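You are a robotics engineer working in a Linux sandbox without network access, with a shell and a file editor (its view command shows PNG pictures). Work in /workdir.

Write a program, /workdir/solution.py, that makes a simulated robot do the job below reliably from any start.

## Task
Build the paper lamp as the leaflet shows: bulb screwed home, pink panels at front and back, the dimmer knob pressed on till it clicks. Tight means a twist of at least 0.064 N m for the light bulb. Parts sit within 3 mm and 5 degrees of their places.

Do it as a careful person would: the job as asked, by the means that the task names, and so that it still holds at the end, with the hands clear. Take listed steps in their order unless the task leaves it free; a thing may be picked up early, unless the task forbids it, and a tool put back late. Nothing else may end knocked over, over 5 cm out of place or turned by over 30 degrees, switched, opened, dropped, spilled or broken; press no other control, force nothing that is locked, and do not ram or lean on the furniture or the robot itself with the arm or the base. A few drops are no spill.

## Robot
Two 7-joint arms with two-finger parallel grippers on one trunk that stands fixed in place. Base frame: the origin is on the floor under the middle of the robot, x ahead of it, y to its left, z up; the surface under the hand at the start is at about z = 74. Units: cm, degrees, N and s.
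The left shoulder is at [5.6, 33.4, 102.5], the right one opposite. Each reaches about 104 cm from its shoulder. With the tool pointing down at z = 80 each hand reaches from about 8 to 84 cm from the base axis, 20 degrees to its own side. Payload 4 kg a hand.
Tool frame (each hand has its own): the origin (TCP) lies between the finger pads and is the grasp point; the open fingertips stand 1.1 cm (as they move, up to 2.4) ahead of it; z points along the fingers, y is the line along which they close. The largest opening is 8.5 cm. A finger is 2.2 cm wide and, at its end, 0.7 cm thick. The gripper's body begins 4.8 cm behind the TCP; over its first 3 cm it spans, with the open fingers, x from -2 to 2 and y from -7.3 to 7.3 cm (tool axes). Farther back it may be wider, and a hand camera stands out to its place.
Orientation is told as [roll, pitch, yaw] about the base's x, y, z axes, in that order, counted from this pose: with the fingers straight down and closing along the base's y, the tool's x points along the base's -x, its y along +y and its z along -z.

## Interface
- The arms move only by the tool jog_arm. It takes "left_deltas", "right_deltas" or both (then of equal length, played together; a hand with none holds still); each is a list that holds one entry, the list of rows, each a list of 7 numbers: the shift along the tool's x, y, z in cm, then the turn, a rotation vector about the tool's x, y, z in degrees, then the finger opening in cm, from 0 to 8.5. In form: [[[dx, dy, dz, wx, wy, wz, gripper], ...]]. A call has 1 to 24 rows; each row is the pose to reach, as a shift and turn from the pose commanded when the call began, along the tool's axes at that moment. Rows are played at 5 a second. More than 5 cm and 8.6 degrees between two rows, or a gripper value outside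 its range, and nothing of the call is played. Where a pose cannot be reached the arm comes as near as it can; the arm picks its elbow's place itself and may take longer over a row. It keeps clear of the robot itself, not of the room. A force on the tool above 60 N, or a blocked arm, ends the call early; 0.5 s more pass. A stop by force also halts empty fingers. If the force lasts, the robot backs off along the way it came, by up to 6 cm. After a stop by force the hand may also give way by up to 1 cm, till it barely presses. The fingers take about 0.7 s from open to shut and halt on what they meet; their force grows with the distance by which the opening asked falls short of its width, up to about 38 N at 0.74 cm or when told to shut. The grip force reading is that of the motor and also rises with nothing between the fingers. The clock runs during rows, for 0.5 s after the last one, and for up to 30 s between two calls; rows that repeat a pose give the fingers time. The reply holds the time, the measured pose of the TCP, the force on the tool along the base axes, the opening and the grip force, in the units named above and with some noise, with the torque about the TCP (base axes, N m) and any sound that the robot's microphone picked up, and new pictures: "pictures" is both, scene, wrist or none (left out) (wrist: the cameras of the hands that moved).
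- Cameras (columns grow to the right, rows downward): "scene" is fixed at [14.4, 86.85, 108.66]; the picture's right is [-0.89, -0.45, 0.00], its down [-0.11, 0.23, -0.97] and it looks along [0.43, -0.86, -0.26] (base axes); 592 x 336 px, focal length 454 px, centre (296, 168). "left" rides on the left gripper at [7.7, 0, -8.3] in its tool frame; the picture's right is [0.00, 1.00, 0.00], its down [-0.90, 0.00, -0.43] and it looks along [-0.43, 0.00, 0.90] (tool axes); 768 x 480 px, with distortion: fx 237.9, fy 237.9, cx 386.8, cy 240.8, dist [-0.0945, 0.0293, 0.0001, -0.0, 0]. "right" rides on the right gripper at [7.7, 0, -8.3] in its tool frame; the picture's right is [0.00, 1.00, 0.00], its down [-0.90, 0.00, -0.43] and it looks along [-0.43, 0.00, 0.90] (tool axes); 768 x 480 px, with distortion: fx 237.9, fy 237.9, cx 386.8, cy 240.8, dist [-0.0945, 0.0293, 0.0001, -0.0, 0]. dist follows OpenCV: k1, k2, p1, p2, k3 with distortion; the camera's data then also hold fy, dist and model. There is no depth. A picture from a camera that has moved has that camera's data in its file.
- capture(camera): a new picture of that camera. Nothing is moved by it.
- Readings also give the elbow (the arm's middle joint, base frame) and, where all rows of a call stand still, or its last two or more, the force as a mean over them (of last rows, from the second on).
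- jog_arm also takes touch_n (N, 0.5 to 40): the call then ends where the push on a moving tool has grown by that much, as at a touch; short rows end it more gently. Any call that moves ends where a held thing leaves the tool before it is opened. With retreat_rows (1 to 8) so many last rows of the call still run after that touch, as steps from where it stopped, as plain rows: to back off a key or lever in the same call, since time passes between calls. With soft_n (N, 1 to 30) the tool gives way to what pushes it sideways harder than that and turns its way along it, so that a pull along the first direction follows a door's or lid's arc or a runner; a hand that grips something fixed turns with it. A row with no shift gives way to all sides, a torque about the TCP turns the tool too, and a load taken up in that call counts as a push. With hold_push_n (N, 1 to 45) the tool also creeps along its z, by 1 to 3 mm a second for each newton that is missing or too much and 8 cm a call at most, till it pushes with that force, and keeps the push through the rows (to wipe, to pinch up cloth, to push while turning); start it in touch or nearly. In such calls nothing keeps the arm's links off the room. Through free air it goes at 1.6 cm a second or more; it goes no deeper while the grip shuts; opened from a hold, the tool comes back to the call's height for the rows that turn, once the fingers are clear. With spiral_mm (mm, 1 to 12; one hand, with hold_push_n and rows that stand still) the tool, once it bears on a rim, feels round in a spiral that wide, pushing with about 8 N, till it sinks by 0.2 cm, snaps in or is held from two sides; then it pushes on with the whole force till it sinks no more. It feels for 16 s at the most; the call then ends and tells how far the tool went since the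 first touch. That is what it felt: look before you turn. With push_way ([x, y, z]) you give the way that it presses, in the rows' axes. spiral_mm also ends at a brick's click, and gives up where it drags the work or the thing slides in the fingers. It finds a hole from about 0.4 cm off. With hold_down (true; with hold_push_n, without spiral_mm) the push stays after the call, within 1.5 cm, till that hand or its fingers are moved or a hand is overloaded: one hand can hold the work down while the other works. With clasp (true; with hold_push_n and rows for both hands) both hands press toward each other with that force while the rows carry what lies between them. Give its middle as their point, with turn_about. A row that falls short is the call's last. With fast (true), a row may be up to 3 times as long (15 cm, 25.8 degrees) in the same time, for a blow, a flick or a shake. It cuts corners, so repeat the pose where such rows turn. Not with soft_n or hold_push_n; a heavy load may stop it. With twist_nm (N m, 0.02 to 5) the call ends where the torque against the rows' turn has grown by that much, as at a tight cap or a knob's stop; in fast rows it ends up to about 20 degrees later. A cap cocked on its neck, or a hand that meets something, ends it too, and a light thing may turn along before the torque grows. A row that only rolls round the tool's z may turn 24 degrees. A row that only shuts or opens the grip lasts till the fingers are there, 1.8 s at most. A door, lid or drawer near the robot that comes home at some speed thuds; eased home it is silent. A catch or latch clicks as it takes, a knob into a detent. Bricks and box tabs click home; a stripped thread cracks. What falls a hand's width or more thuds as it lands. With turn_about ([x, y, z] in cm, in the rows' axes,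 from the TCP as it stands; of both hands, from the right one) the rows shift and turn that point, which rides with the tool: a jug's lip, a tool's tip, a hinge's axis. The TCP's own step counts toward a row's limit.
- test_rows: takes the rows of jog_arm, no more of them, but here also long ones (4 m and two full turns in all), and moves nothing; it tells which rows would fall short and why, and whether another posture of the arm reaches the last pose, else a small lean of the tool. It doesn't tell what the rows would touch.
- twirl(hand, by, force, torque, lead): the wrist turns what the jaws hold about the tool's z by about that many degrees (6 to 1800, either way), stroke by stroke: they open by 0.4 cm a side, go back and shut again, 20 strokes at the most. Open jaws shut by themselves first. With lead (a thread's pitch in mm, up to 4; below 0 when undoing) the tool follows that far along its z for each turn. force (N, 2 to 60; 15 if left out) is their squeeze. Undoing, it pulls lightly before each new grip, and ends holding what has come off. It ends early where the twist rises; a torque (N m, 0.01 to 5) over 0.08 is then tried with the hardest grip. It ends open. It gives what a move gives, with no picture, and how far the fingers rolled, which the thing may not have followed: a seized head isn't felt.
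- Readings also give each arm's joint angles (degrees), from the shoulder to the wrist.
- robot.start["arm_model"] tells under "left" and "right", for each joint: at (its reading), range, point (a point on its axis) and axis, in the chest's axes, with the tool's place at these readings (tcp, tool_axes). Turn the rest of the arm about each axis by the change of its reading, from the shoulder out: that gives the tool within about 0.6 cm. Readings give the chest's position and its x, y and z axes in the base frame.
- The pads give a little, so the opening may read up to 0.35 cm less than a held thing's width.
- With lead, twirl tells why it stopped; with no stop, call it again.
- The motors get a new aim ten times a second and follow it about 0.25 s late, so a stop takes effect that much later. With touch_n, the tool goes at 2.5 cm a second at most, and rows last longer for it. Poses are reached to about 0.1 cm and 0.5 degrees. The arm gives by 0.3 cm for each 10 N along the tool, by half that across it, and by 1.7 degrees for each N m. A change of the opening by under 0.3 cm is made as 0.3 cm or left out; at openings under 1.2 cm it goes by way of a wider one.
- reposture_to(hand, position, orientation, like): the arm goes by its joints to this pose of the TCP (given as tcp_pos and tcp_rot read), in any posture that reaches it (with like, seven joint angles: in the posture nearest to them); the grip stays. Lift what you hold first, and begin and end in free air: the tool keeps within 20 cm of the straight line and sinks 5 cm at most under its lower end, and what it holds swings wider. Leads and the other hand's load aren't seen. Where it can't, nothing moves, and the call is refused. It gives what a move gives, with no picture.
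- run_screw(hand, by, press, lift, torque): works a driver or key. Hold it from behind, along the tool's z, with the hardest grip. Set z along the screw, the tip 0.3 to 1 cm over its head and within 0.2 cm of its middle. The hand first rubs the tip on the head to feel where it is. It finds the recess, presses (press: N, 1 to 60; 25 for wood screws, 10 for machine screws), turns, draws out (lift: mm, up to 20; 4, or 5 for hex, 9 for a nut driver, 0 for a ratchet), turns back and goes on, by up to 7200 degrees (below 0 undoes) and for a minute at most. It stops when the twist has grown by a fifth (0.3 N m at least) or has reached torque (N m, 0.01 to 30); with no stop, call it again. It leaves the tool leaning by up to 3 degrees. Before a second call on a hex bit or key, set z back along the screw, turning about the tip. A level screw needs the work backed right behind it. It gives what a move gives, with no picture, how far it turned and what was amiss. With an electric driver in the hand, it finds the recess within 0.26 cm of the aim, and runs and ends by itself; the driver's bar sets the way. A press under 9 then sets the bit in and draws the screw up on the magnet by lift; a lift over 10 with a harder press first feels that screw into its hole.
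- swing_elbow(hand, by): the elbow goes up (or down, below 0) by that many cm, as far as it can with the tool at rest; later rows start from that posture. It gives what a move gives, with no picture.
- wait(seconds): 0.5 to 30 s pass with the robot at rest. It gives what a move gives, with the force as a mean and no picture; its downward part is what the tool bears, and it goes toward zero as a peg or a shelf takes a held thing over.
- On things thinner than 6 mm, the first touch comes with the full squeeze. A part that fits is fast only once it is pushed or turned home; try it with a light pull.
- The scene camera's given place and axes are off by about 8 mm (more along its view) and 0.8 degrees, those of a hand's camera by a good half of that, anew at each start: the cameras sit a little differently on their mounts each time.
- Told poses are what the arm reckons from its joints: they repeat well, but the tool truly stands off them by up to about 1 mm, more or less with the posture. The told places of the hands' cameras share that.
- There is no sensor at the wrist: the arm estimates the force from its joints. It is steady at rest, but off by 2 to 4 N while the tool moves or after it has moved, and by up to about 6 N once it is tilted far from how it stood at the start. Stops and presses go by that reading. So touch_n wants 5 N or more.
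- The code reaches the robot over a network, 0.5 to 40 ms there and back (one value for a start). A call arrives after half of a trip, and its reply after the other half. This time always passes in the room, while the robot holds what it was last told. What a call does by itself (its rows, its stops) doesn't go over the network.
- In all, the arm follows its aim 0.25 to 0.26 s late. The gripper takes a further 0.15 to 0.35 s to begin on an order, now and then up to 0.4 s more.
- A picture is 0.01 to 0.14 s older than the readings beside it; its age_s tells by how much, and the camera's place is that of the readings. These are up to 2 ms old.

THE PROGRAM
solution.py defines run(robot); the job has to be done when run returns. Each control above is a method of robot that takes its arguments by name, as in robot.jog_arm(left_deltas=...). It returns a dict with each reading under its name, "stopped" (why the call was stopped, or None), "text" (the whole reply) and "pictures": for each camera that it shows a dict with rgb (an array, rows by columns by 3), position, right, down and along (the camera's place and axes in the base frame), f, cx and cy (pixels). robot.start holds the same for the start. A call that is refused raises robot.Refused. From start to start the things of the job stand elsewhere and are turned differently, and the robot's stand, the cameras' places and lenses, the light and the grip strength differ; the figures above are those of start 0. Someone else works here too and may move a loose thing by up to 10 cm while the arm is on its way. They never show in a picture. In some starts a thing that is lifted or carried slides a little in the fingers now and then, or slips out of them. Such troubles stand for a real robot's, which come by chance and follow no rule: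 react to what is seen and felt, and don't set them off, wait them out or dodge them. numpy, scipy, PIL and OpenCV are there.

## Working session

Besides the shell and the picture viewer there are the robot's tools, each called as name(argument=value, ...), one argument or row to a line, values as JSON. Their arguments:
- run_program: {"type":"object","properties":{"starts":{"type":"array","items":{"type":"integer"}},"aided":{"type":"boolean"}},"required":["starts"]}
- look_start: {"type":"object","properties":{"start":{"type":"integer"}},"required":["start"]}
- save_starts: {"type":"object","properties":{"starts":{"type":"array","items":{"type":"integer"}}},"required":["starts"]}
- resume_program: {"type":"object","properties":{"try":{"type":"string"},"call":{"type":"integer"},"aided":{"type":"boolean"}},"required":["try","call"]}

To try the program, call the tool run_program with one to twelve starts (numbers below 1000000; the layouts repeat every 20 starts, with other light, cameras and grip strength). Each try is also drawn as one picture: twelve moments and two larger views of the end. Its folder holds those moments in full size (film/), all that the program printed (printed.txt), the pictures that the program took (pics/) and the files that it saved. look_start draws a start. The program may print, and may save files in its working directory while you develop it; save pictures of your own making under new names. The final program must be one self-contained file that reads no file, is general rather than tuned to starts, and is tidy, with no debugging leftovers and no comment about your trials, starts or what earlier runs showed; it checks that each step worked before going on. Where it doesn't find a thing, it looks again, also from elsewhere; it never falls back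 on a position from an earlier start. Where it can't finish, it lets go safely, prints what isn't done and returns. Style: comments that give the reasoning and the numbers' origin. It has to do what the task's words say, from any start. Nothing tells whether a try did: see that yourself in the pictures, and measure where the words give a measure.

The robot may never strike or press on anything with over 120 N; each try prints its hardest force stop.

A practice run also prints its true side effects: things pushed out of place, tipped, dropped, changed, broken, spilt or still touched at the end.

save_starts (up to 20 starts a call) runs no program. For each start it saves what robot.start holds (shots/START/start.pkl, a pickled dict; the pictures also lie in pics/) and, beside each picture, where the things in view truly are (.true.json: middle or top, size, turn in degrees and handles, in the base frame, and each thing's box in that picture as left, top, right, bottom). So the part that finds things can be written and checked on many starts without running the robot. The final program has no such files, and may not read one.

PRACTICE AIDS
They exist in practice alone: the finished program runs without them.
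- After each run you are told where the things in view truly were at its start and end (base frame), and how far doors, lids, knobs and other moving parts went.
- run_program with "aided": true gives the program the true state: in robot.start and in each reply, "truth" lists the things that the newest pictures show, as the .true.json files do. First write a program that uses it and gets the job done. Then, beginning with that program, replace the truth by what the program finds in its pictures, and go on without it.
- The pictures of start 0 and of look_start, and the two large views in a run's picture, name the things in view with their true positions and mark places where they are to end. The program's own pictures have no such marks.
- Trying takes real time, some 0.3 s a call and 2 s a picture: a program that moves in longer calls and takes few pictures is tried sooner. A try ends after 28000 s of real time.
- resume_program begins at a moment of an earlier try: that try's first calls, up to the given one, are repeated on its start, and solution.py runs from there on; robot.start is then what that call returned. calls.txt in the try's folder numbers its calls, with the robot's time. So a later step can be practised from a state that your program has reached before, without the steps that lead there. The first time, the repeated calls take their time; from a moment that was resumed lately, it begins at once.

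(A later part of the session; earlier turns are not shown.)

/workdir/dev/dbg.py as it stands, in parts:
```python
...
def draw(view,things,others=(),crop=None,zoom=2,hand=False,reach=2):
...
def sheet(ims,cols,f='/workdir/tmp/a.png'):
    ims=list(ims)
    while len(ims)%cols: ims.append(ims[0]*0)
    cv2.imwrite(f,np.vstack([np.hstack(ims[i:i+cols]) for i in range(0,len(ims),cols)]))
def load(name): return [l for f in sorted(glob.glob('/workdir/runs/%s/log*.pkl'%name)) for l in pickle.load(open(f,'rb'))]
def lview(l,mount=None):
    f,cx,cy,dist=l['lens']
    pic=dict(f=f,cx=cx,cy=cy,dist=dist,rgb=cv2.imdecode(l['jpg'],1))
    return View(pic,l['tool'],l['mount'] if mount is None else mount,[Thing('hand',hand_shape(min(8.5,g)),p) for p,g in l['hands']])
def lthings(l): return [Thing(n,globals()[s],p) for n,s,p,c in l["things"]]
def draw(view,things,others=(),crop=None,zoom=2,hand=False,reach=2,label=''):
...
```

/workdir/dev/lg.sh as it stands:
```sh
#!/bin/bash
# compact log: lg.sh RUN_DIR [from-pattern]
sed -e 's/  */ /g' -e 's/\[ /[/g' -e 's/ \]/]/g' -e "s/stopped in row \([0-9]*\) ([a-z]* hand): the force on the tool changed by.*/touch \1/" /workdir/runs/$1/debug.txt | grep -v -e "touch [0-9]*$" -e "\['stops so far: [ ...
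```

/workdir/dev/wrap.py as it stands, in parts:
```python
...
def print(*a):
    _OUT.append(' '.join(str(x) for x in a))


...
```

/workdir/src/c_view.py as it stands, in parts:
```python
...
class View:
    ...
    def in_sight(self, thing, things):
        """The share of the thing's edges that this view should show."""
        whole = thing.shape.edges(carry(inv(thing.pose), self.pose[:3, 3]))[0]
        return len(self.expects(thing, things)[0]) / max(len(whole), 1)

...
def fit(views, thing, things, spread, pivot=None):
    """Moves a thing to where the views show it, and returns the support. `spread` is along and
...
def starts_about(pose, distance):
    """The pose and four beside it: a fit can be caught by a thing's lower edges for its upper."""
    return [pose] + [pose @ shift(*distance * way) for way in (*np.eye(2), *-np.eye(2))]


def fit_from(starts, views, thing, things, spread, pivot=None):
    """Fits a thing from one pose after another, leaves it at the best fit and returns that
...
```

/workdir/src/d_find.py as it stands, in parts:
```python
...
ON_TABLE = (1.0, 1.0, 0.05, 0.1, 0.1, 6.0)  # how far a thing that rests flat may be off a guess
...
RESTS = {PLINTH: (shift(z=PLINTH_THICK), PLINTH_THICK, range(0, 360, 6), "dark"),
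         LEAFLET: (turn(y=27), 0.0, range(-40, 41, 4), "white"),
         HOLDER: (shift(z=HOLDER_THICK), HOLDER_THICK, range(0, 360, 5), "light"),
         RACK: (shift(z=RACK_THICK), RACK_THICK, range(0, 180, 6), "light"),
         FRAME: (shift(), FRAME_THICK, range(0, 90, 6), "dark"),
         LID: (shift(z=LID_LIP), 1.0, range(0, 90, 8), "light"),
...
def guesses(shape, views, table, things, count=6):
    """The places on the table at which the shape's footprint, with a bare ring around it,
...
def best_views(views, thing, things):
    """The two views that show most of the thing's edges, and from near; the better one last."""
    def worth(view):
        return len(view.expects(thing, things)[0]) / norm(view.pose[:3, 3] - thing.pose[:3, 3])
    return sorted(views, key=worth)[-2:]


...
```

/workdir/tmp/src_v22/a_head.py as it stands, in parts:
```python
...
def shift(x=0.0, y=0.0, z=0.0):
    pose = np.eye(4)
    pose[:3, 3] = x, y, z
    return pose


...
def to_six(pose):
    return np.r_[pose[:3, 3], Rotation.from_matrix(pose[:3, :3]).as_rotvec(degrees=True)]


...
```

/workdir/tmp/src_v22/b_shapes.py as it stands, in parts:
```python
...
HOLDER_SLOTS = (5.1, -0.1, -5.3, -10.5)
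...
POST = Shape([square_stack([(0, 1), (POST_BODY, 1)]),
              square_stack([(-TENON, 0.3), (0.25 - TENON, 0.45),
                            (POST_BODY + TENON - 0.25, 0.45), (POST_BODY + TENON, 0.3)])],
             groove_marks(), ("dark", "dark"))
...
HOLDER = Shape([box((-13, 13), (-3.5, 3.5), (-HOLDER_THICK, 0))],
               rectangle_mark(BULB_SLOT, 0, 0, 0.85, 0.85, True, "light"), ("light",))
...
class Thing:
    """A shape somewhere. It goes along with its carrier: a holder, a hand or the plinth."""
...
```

```bash
cd /workdir && W=170 dev/lg.sh 037_start5033 | tail -32; W=170 dev/lg.sh 037_start5035 | grep -n -B12 -A40 "fingers missed"; cat src/e_hand.py
```

```text
found bulb [52.68 6.88 75.63 37.49 71.45 -46.3]
found knob [39.39 -18.52 73.89 0. -0. 0.16]
== bulb
 plan right [53.04 6.37 76.71 24.69 17.05 -55.37] [52. -5.05 82.89 0.1 -48. 0.12] grasp [-0.9 0. 0.8 0. 132. 0.]
 look 14 right call 64 t 85.8 [52.8 6.3 83.6 24.6 17.2 -55.2] q [6 65 -49 64 14 64 86] [63. 94.] elbow 121
 near 0.97 [-0.03 -0.19 -0.03 -0.98 0. 0.21]
 look 15 right call 68 t 89.7 [52.8 6.3 80.3 24.5 17.3 -54.2] q [6 68 -48 65 16 61 88] [60. 96.] elbow 119
 near 0.97 [0. -0. 0.03 -0.05 -0. 0.01]
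 [75 98s jog_arm] ['stopped in row 9 (right hand): the held thing left the tool; the commanded pose is now the measured one']
 AT [59.92, 27.99, 103.95] 8.53 [52.88, 6.32, 82.36] 3.0
Setback: the bulb slipped out of the fingers.
 look 16 left call 82 t 106.9 [44.7 11.6 109.2 0.2 -4.9 134.8] q [8 18 -32 80 12 81 6] [86. -8.] elbow 143
 look 17 left call 87 t 111.0 [45.5 23.2 98.9 -40.2 -0.5 180.2] q [-34 24 -26 105 -33 64 26] [56. 9.] elbow 141
 look 18 left call 92 t 117.1 [49.6 19.7 102.3 -17.8 -17.4 45.] q [-36 15 -52 106 -2 44 124] [46. 102.] elbow 143
 look 19 left call 99 t 124.0 [47.9 7.1 105.2 0. -25.3 0.1] q [5 18 -49 96 39 60 113] [69. 104.] elbow 143
 look 20 right call 106 t 132.9 [49.9 -5.9 102.1 17.6 -17.5 -44.8] q [-10 22 -51 99 18 43 90] [47. 77.] elbow 142
 look 21 right call 111 t 139.0 [45.3 -12.9 102.4 40. -0.3 -180.1] q [-25 21 -34 104 -34 58 12] [51. -6.] elbow 142
 among False 0.00
 stock bulb 0.98 [53.81 15.8 75.34] lean 78 views 6 [((53.8, 15.6, 75.4), 114.0, 78)]
 check 0.98 [2.21 21.37 -6.35 -15.85 76.85 19.59]
 plan NONE 0
 lay out bulb
 plan NONE 0
 lay out bulb
 plan NONE 0
 lay out bulb
 plan NONE 0
 lay out bulb
 plan NONE 0
 lay out bulb
Stopped: neither hand has a clear way with the bulb. Not done: bulb, knob, posts, white panels, pink panels, top frame, lid.
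calls 115 pictures 22 real 251 cpu 42
117- check 0.60 [0.02 0.03 0. 2.07 1.61 -0.01]
118- look 59 left call 331 t 509.4 [38.7 -0. 82.3 -0.2 -0.1 149.7] q [32 38 -20 100 18 44 -30] [52. -49.] elbow 136
119- look 60 right call 333 t 510.5 [43. -22.5 90. 61. -10.7 -360.2] q [-14 41 18 124 -69 78 -93] [43. -117.] elbow 134
120- lamp 0.90 0.86 [47.92 0. 76.57 0.05 0.02 0.]
121- [345 521s jog_arm] ['heard: snap']
122- press heard: snap
123-== post
124- plan left [60.31 19.54 89.33 -0.1 0.03 82.87] [53.12 -5.21 89.86 0.05 0.02 180.] grasp [0. 0. 13.3 -180. 0. 0.]
125- look 61 left call 352 t 528.3 [60.4 19.5 96.4 -0.2 -0.3 82.7] q [-5 43 -38 67 25 78 66] [79. 64.] elbow 134
126- near 0.69 [0.3 -0.01 0.05 -0.02 0.04 0.38]
127- look 62 left call 356 t 532.1 [60.5 19.8 92.9 -0.2 -0.3 83.1] q [-6 45 -38 71 27 73 65] [74. 63.] elbow 133
128- near 0.60 [0.03 0.04 0.02 0.01 0.05 0.12]
129:Setback: the fingers missed the post.
130- look 63 left call 367 t 544.5 [53. 24.4 104.1 0.2 -4.9 135.2] q [-9 23 -29 82 13 74 23] [78. 10.] elbow 141
131- look 64 left call 372 t 548.6 [53.5 39.4 102.7 -40.1 0.1 180.] q [-43 39 -26 73 -21 87 24] [84. 15.] elbow 136
132- look 65 left call 377 t 553.8 [52.7 34.2 100. -17.7 -17.9 89.6] q [-52 22 -49 102 -4 47 100] [47. 86.] elbow 142
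133- look 66 right call 384 t 565.8 [48.2 14.1 102.8 0.1 -39.8 -44.8] q [77 33 21 79 29 52 60] [76. 38.] elbow 137
134- look 67 left call 391 t 573.3 [47.6 14.4 101.7 28. -28. 90.1] q [35 24 -20 98 49 75 16] [90. 5.] elbow 141
135- look 68 right call 396 t 577.6 [52.1 -0.4 102.6 39.7 0.2 -180.1] q [38 30 35 89 -60 73 16] [50. -20.] elbow 139
136- among False 0.09
137- among True 0.58
138- stock post 0.58 [62.83 40.15 83.16] lean 0 views 6 [((62.8, 40.3, 83.2), -97.0, 0)]
139- check 0.58 [9.41 45.47 -0.33 -0.37 -0.03 173.22]
140- plan left [62.8 40.14 89.46 0.14 -0.21 82.77] [53.1 -5.26 89.69 0.14 0.04 179.55] grasp [0. 0. 13.3 -180. 0. 0.]
141- [411 609s jog_arm] ['heard: thud', 'stopped in row 13 (left hand): the held thing left the tool; the commanded pose is now the measured one']
142- AT [50.24, 17.5, 101.01] 0.0 [46.02, -38.06, 103.83] 8.52
143-Setback: the post slipped out of the fingers.
144- look 69 left call 418 t 615.9 [47.6 24.6 104.5 -0. -5.1 89.9] q [17 13 6 92 0 70 79] [76. 52.] elbow 143
145- look 70 left call 423 t 621.0 [43.1 33.9 98.9 -40.1 0.2 179.8] q [-12 25 24 102 -41 85 52] [68. 19.] elbow 140
146- look 71 left call 428 t 627.1 [47.2 30.5 102. -17.6 -17.8 45.4] q [-10 6 2 111 -27 52 162] [47. 124.] elbow 144
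147- look 72 right call 433 t 632.0 [44.5 11.9 105.2 -0.1 -24.8 -45.] q [70 30 16 71 14 66 75] [81. 52.] elbow 139
148- look 73 right call 438 t 635.9 [45.6 4.9 102.8 28.4 -28.6 -0.] q [37 12 -7 112 1 16 136] [33. 79.] elbow 144
149- look 74 right call 444 t 643.8 [42. -2.6 102.7 39.8 0.1 -179.7] q [21 15 6 107 -50 57 13] [41. -21.] elbow 143
150- among False 0.00
151- among True 0.77
152- stock post 0.77 [53.4 14.27 74.81] lean 90 views 6 [((53.4, 14.3, 75.0), 115.0, 90)]
153- check 0.77 [3.34 13.17 -1.72 -87.06 54.85 86.46]
154- plan NONE 0
155- lay out post
156- plan right [54.62 11.51 76.54 0.74 -0.71 -65.68] [53.91 -47.81 76.66 0.02 -1.02 -110.68] grasp [-1.8 -0. 4. 127.3 0. 127.3]
157- set down [52.53 -51.55 74.88 -54.16 76.97 53.24]
158- look 75 right call 467 t 698.0 [42. -51.7 104.4 0.2 -4.9 -179.9] q [-4 12 32 96 -10 71 38] [74. 4.] elbow 144
159- look 76 right call 472 t 701.7 [44.2 -34.8 99.1 -40.1 -0. -180.1] q [56 28 45 103 21 68 -23] [96. -60.] elbow 140
160- look 77 right call 479 t 708.8 [50.1 -48.8 106. -17.7 -17.6 -44.9] q [-12 8 -1 101 18 52 137] [66. 110.] elbow 144
161- look 78 right call 484 t 712.6 [41.7 -59.7 102.7 0.1 -25.1 -90.1] q [-40 9 12 106 -27 52 156] [48. 117.] elbow 144
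162- look 79 right call 490 t 721.5 [42.6 -61.1 108.1 28.6 -28.2 -314.8] q [-36 28 42 83 -52 100 -55] [78. -87.] elbow 139
163- look 80 right call 495 t 726.4 [46.5 -57.5 105. 24.8 -0. -225.2] q [-30 36 25 63 -30 104 6] [97. -21.] elbow 136
164- among False 0.00
165- among True 0.81
166- stock post 0.81 [55.03 -44.99 74.98] lean 90 views 6 [((55.1, -45.0, 75.0), -111.0, 90)]
167- plan right [52.68 -50.93 76.47 47.89 -20.19 -109.89] [51.42 -5.29 89.84 -0.08 -37.93 -0.36] grasp [-1.5 0. 13.4 0. 142. -0.]
168- look 81 right call 514 t 765.2 [51.4 -5.3 95. -0.2 -38.1 -0.6] q [69 24 31 113 39 22 102] [58. 71.] elbow 141
169- look 82 left call 516 t 766.2 [48.6 9.8 90.8 -60.9 10.6 180.2] q [-1 46 6 101 -65 77 48] [53. 28.] elbow 132
# --------------------------------------------------------------------------------- moving

ROW_CM, ROW_DEGREES = 4.5, 8.3      # just inside what jog_arm allows between two rows
MARGIN = 1.5    # kept from all things on the way, for the errors of their places and the arm's lag
SLIDE = 3.7     # the pads cover this much of a post or panel, so it can slide that far and be held
MOST_TILT = 64      # with the hand any flatter, its wrist and forearm come near the table
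SHOULDER = np.array([6.1, 33.6, 102.5])     # these sizes are from the robot's arm model
UPPER_ARM, FOREARM = 42.0, 31.5
ARM = UPPER_ARM + FOREARM - 1.2     # the elbow is never quite straight


def to_swing(pose, near):
    """A tool pose as position, swing of the fingers from straight down, and twist about them.
    The twist follows the last joint, so it is counted on through whole turns, from `near`."""
    up = -pose[:3, 2]
    swing = unit(np.cross(UP, up)) * np.degrees(np.arccos(np.clip(up[2], -1, 1)))
    twist = heading(turn(*-swing) @ pose @ turn(y=180))
    return np.r_[pose[:3, 3], swing[:2], near + (twist - near + 180) % 360 - 180]


def from_swing(six):
    return shift(*six[:3]) @ turn(*six[3:5]) @ turn(z=six[5]) @ turn(y=180)


def between(start, goal, step):
    """Poses from one swing form to another, at most `step` cm and a row's turn apart."""
    count = int(max(norm((goal - start)[:3]) / step, norm((goal - start)[3:]) / ROW_DEGREES)) + 1
    while True:
        poses = [from_swing(six) for six in np.linspace(start, goal, count + 1)]
        if all(angle_between(a, b) <= ROW_DEGREES for a, b in zip(poses, poses[1:])):
            return poses[1:]
        count += 1


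class Hand:
    """One arm with its gripper and camera."""

    def __init__(self, bench, name):
        self.bench, self.name = bench, name
        self.side = 1 if name == "left" else -1
        self.shoulder = SHOULDER * (1, self.side, 1)
        self.home = tool_pose((46, 38 * self.side, 104), yaw=120 * self.side)
        self.asked, self.held, self.view = 8.5, None, None
        told, camera = bench.state["pictures"][name], np.eye(4)
        camera[:3] = np.transpose([told[key] for key in ("right", "down", "along", "position")])
        self.mount = to_pose(to_six(inv(self.pose) @ camera))

    def reading(self, key):
        return self.bench.state[f"{self.name}_{key}"]

    @property
    def pose(self):
        return tool_pose(self.reading("tcp_pos"), *self.reading("tcp_rot"))

    @property
    def swing(self):
        bend, roll = self.reading("joint angles")[5:]
        return self.swing_at(self.pose, roll if bend > 0 else None)

    @property
    def other(self):
        return next(hand for hand in self.bench.hands if hand is not self)

    @property
    def load(self):
        return self.held and (self.held, self.held.local)

    def body(self, pose=None):
        shape = hand_shape(min(self.reading("opening"), 8.5))
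        return Thing("hand", shape, self.pose if pose is None else pose)

    def look(self):
        """A new view. After a move the arm still creeps by up to 0.1 cm, so it rests first."""
        self.bench.do("wait", seconds=0.5)
        picture = self.bench.robot.capture(camera=self.name)["pictures"][self.name]
        self.view = View(picture, self.pose, self.mount, [hand.body() for hand in self.bench.hands])
        return self.view

    def imagine(self, pose, bodies):
        """A view from another pose, good for telling what it would show."""
        view = copy.copy(self.view)
        view.pose, view.hands = pose @ self.mount, bodies
        return view

    def aiming(self, target, azimuth, tilt, distance, twist):
        """The tool's pose that has the camera `distance` from a target, on the side of `azimuth`
        and `tilt` from overhead. The target then shows well clear of the fingers."""
        out = turn(z=azimuth)[:3, 0]
        pose = from_swing(np.r_[0, 0, 0, tilt * np.cross(UP, out)[:2], twist])
        pose[:3, 3] = target - distance * pose[:3, 2] - pose[:3, :3] @ self.mount[:3, 3]
        return pose

    def stretch(self, pose):
        return norm(carry(pose, (0, 0, -WRIST)) - self.shoulder)

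    def forearm(self, pose):
        """Elbow and wrist for a tool pose. The arm keeps its elbow up and some 30 degrees out."""
        wrist, length = carry(pose, (0, 0, -WRIST)), self.stretch(pose)
        line = (wrist - self.shoulder) / length
        along = min((UPPER_ARM ** 2 - FOREARM ** 2 + length ** 2) / (2 * length), UPPER_ARM)
        out = turn(*-30 * self.side * line)[:3, :3] @ unit(UP - line * line[2])
        return self.shoulder + along * line + np.sqrt(UPPER_ARM ** 2 - along ** 2) * out, wrist

    def wrist_angles(self, pose):
        """The last two joints' angles at a tool pose; their ranges are 117 and 175 either way."""
        elbow, wrist = self.forearm(pose)
        x, y, z = unit(wrist - elbow) @ pose[:3, :3]
        return np.degrees([np.arccos(z), np.arctan2(-self.side * y, x)])

    def swing_at(self, pose, roll=None):
        """A pose in swing form. With the last joint at zero the twist is about 150 degrees."""
        roll = self.wrist_angles(pose)[1] if roll is None else roll
        return to_swing(pose, self.side * (150 - roll))

    def strain(self, pose):
        """How awkward a pose is for the arm: 0 is easy, 3 is near its limits. These are the
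        joints' ranges, the straight wrist, the trunk, the other arm's side, and a wrist so near
        and high that the upper arm passes the vertical, which spins the shoulder round."""
        bend, roll = np.abs(self.wrist_angles(pose))
        tilt, stretch, wrist = 180 - lean(pose), self.stretch(pose), carry(pose, (0, 0, -WRIST))
        overhead = norm(wrist - self.shoulder - UPPER_ARM * UP) - FOREARM
        if (tilt > MOST_TILT or roll > 160 or not 22 < bend < 114 or stretch > ARM - 0.7
                or overhead < 1.5):
            return np.inf
        excess = ((roll - 110) / 30, (bend - 95) / 10, (40 - bend) / 12, (stretch - 64) / 5,
                  (42 - stretch) / 5, (28 - wrist[0]) / 4, (5 - self.side * wrist[1]) / 12,
                  (8 - overhead) / 4)
        return tilt / 40 + roll / 300 + np.maximum(excess, 0).sum()

    def balls(self, poses, opening=None, load=None):
        """The hand and forearm at each of the poses, as the middles and radii of balls. A load
        (thing, its pose in the tool's frame) counts as part of the hand."""
        balls = hand_balls(self.reading("opening") if opening is None else opening)
        if load:
            points = np.vstack([solid.points for solid in load[0].shape.solids])
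            points = carry(load[1], points[::len(points) // 120 + 1])
            balls = np.vstack([balls, np.c_[points, np.zeros(len(points))]])
        middles = [np.vstack([carry(pose, balls[:, :3]), np.linspace(*self.forearm(pose), 5)])
                   for pose in poses]
        return np.array(middles), np.r_[balls[:, 3], np.full(5, 5.5)]

    def gaps(self, poses, opening=None, leave_out=(), load=None):
        """How near the hand, at any of the poses, comes to the table and to each thing."""
        middles, radii = self.balls(poses, opening, load)
        things = [t for t in self.bench.things if t not in (*leave_out, load and load[0])]
        return np.array([(middles[..., 2] - radii).min() - self.bench.table] + [
            (thing.shape.gap(carry(inv(thing.pose), middles)) - radii).min() for thing in things])

    def gap_to_other(self, poses, other_pose=None):
        mine, my_radii = self.balls(poses, load=self.load)
        theirs, radii = self.other.balls([self.other.pose if other_pose is None else other_pose],
                                         load=self.other.load)
        distances = cdist(mine.reshape(-1, 3), theirs[0]) - radii
        return (distances.min(1) - np.tile(my_radii, len(poses))).min()

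    def rows(self, poses):
        """The poses as rows of a call, their rotation vectors kept free of jumps."""
        back, rows, last = inv(self.pose), [], np.zeros(3)
        for pose in poses:
            six = to_six(back @ pose)
            last = min((six[3:], six[3:] - 360 * unit(six[3:])), key=lambda way: norm(way - last))
            rows.append([*map(float, six[:3]), *map(float, last), float(self.asked)])
        return {f"{self.name}_deltas": [rows]}

    def reaches(self, path):
        """Asks the robot whether the arm can follow the path from where it is."""
        if max(map(self.stretch, path)) > ARM + 0.5:
            return False
        picks = np.unique(np.linspace(0, len(path) - 1, 24).round().astype(int))
        try:
            answer = self.bench.robot.test_rows(**self.rows([path[i] for i in picks]))
        except self.bench.robot.Refused:
            return False
        return not any("fall short" in key for key in answer)

    def follow(self, path, **stops):
        """Plays the path and tells whether it ran to its end."""
        for first in range(0, len(path), 20):
            # Each call goes on from the pose commanded last, which the measured one can miss
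            # by a millimetre; so its rows are taken relative to the path itself.
            amiss = self.pose @ inv(path[first - 1]) if first else np.eye(4)
            rows = self.rows([amiss @ pose for pose in path[first:first + 20]])
            stopped = self.bench.do("jog_arm", **rows, **stops)["stopped"]
            if self.held and not self.held.kind.is_gripped(self.reading("opening")):
                name = self.held.name
                self.let_loose()
                raise Setback(f"the {name} slipped out of the fingers")
            if stopped:
                return False
        return True

    def line(self, goal, step=ROW_CM, **stops):
        start = self.swing
        return self.follow(between(start, to_swing(goal, start[5]), step), **stops)

    def lower(self, depth, step, touch):
        """Goes straight down in rows of `step` cm, and tells whether it met nothing. The arm
        stops 0.25 s late, so shorter rows make a softer touch."""
        return depth < 0.05 or self.line(raised(self.pose, -depth), step, touch_n=touch)

    def settle(self, goal, within=0.05, point=(0, 0, 0)):
        """Goes to a pose and corrects what the joints' friction leaves, as seen at `point`."""
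        for _ in range(6):
            self.line(goal)
            if norm(carry(self.pose, point) - carry(goal, point)) < within:
                break

    def grip(self, opening):
        self.asked = opening
        self.follow([self.pose])

    def let_loose(self):
        self.held.pass_to(None)
        self.held = None

    def route(self, start, goal, opening=None, load=None, mind_other=False):
        """The shortest clear way between two tool poses that goes up, across and down, maybe
        backing out first, or by a bend. It is kept as low as may be, for the arm's reach."""
        goal = self.swing_at(goal)
        aside = np.r_[unit(np.cross(goal[:3] - start[:3], UP)), 0, 0, 0]
        ways = []
        for back, height in itertools.product((0, 7), min(start[2], goal[2]) + np.arange(0, 36, 2)):
            out = start - np.r_[back * from_swing(start)[:3, 2], 0, 0, 0]
            rise, drop = out.copy(), goal.copy()
            rise[2], drop[2] = max(out[2], height), max(goal[2], height)
            for share, bend in ((0, 0), *itertools.product((0.15, 0.85), (-14, -7, 7, 14))):
                via = rise + share * (drop - rise) + bend * aside
                corners = [start, out, rise, via, drop, goal]
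                legs = [(a, b) for a, b in zip(corners, corners[1:]) if norm(b - a) > 0.01]
                ways.append((sum(norm((b - a)[:3]) for a, b in legs) + 5 * bool(bend) + back, legs))

        def gaps(poses):
            """As the load is held, and as if it had slid down by all but the margin."""
            return np.array([self.gaps([raised(pose, -sag) for pose in poses], opening, load=load)
                             for sag in ((0, SLIDE - MARGIN) if load else (0,))])

        # A way need not be roomier than its own ends are.
        needed = np.minimum(MARGIN, gaps([from_swing(start), from_swing(goal)]) - 0.2)
        apart = self.room_for_other()

        @functools.cache
        def is_clear(a, b):
            poses = between(np.array(a), np.array(b), 1.5)
            return (self.stretch(poses[-1]) <= ARM and (gaps(poses) >= needed).all()
                    and not (mind_other and self.gap_to_other(poses) < apart))

        for _, legs in sorted(ways, key=lambda way: way[0]):
            if all(is_clear(tuple(a), tuple(b)) for a, b in legs[-1:] + legs[:-1]):
                # A corner is held for a row, so that the lagging arm does not cut it.
                return [pose for a, b in legs for pose in (*between(a, b, ROW_CM), from_swing(b))]
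        return None

    def room_for_other(self):
        """The gap to keep to the other arm: 3 cm, unless they are nearer than that already."""
        return min(3, self.gap_to_other([self.pose]) - 0.3)

    def travel(self, goal, push=True):
        """Goes to a pose by a clear way, and tells whether there was one. With `push` the other
        hand makes room; without, the way leads round it."""
        if not push and self.gap_to_other([goal]) < 3:
            return False
        path = self.route(self.swing, goal, load=self.load, mind_other=not push)
        if path is None:
            return False
        if path and not (self.has_room(path, push) and self.follow(path)):
            return False
        if norm(self.pose[:3, 3] - goal[:3, 3]) > 0.25:
            self.line(goal)
        return True

    def has_room(self, path, push=True):
        """Whether the arm can follow the path; with `push`, if need be after the other hand has
        gone home."""
        if self.gap_to_other(path) > self.room_for_other() - 0.1 and self.reaches(path):
            return True
        return (push and not self.other.held and not self.other.is_home()
                and self.other.travel(self.other.home, push=False) and self.has_room(path, False))

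    def is_home(self):
        return norm(self.pose[:3, 3] - self.home[:3, 3]) < 2

    def take_working_posture(self):
        """The arms start in all sorts of postures; this is the one that `forearm` describes."""
        height = max(self.pose[2, 3], 104)      # above the kit even after the 5 cm it may sink
        self.line(raised(self.pose, height - self.pose[2, 3]))
        self.bench.do("reposture_to", hand=self.name, position=[45, 26 * self.side, 104],
                      orientation=[0, 0, 0], like=[-35, 30, -65, 88, 28, 85, 145])

    def unwind(self):
        """Puts the arm back in its working posture if the shoulder has wound up toward its stop,
        or the wrist has passed through straight and now bends the other way."""
        joints = self.reading("joint angles")
        if abs(joints[0]) > 110 or joints[1] < 0 or joints[5] < 0:
            for hand in (self.other, self):
                hand.travel(hand.home)
            with contextlib.suppress(self.bench.robot.Refused):
                self.take_working_posture()
```

```bash
cd /workdir && cat > tmp/v5.py <<'E'
exec(open('dev/dbg.py').read())
L=load('037_start5033')
sheet([draw(lview(L[i]),[],zoom=1,label=i) for i in (15,16,17,19)],2)
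E
python tmp/v5.py
```

```text
(no output)
```

View /workdir/tmp/a.png

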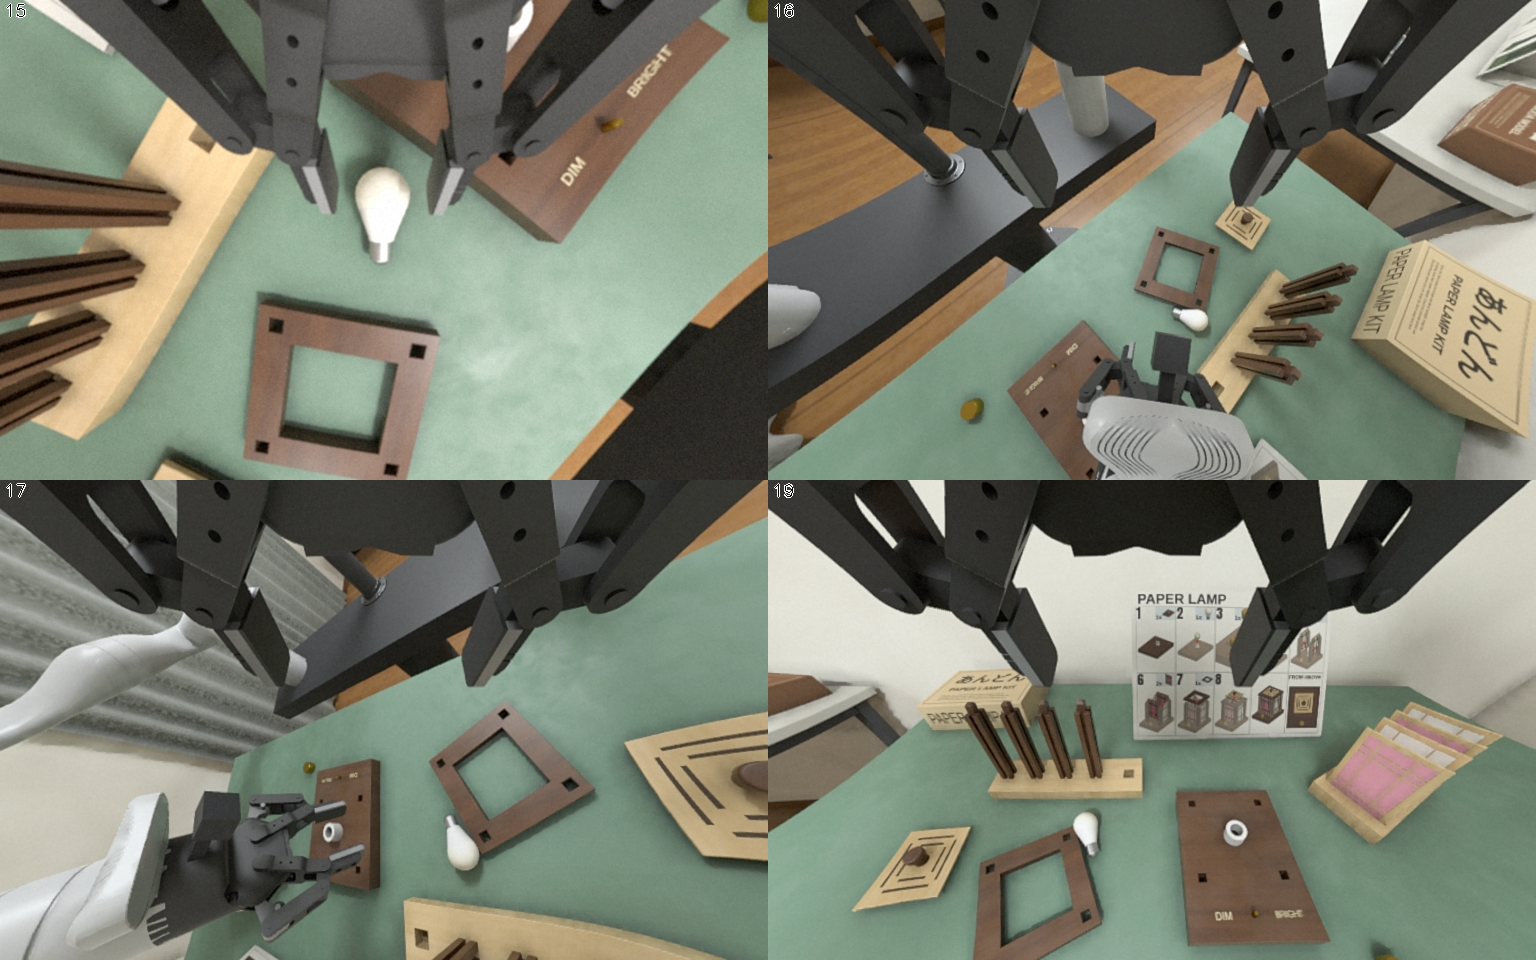

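```bash
cd /workdir && grep "found post holder" runs/037*/debug.txt | sed -e 's/  */ /g'; cat > tmp/v6.py <<'E'
exec(open('dev/dbg.py').read())
L=load(sys.argv[1]);k=10
M={l['arm']:l['mount'] for l in L[k:k+2]}
views=[lview(l,M[l['arm']]) for l in [L[4],L[8]]+L[k:k+4]]
t=Thing('holder',HOLDER);rest=RESTS[HOLDER][0]
r=[Thing('post',POST,shift(x),t) for x in HOLDER_SLOTS]
for p in r: p.stands_true=True
oth=[x for x in lthings(L[14]) if x.name in('plinth','leaflet')]
things=oth+[t]+r
ims=[]
for place,score in guesses(HOLDER,views,74.,oth):
    t.pose=place@rest;print('guess',to_six(t.pose),score)
    starts=[s@rest for s in starts_about(place,1)]
    for v in best_views(views,t,things):
        s=fit_from(starts,[v],t,things,ON_TABLE,pivot=place)
        print('   ',views.index(v),round(s,2),to_six(t.pose),round(v.in_sight(t,things),2))
        ims.append(draw(v,[t]+r,oth,zoom=2,crop=(500,400),label=round(s,2)))
    p=t.pose;o=[]
    for v in views:
        t.pose=p;o.append(fit([v],t,things,ON_TABLE))
    print('    all',np.array(o))
sheet(ims[:6],3)
E
python tmp/v6.py 037_start5035
```

```text
runs/037_start5005/debug.txt:found post holder [ 66.19 16.59 76.08 0.06 0.01 -93.92]
runs/037_start5015/debug.txt:found post holder [ 61.68 29.85 76.18 0.09 0.01 -96.7 ]
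runs/037_start5027/debug.txt:found post holder [ 60.8 22.59 76.13 0.11 0.12 -89.18]
runs/037_start5033/debug.txt:found post holder [ 64.14 21.21 76.13 0.11 0.02 -87.98]
runs/037_start5035/debug.txt:found post holder [61.73 30.11 76.06 -0.06 0.08 83.11]
runs/037_start5046/debug.txt:found post holder [ 59.39 11.01 76.12 0.02 -0.03 -83.62]
runs/037_start5071/debug.txt:found post holder [ 69.5 21.02 76.13 0.11 0.06 -79.95]
runs/037_start5110/debug.txt:found post holder [ 67.4 15.87 76.26 0.06 0.07 -87.45]
runs/037_start5123/debug.txt:found post holder [ 67.49 15.65 75.96 0.09 0.07 -88.06]
runs/037_start5124/debug.txt:found post holder [ 67.65 18.33 76.06 -0.03 0.06 -88.46]
runs/037_start5144/debug.txt:found post holder [ 67.74 18.39 76.22 0.03 -0.04 -88.78]
runs/037_start5156/debug.txt:found post holder [ 67.37 14.29 76.19 0.04 0.06 -93.79]
guess [61.2 30.  76.2  0.   0.  85. ] 1.1576684
    2 0.92 [61.67 30.12 76.14 -0.06  0.08 83.11] 0.75
    4 0.63 [61.64 30.07 76.16 -0.06  0.02 83.31] 0.79
    all [0.71 0.6  0.92 0.36 0.64 0.59]
guess [ 61.2  30.   76.2  -0.   -0.  -95. ] 1.1574888
    0 0.89 [ 61.53  29.95  76.17   0.07   0.01 -96.38] 0.66
    4 0.87 [ 61.62  29.88  76.18  -0.01  -0.02 -96.71] 0.79
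    all [0.89 0.73 0.96 0.66 0.87 0.83]
guess [ 61.2  27.2  76.2  -0.   -0.  -95. ] 0.9659838
    0 0.45 [ 61.41  28.72  76.19  -0.04  -0.04 -96.79] 0.68
    4 0.22 [ 61.28  27.32  76.21   0.07  -0.17 -96.3 ] 0.8
    all [0.36 0.73 0.39 0.66 0.21 0.43]
guess [61.2 27.2 76.2  0.   0.  85. ] 0.9659075
    0 0.33 [61.32 28.14 76.2  -0.02  0.01 83.34] 0.7
    4 0.28 [61.35 24.85 76.21  0.02  0.01 88.23] 0.8
    all [0.51 0.42 0.81 0.16 0.27 0.03]
guess [85.2 43.2 76.2  0.   0.   0. ] 0.89860934
    1 0.15 [84.37 42.88 76.19 -0.01 -0.01 -0.61] 0.79
    4 0.05 [85.31 43.33 76.18  0.02  0.02 -0.58] 0.69
    all [0.24 0.15 0.41 0.05 0.05 0.  ]
guess [ 85.2  43.2  76.2   0.    0.  180. ] 0.89860934
    2 0.41 [  86.97   44.1    76.2    -0.      0.01 -176.14] 0.72
    4 0.12 [  86.87   43.86   76.2    -0.02    0.01 -177.39] 0.74
    all [0.08 0.03 0.41 0.04 0.13 0.03]
```

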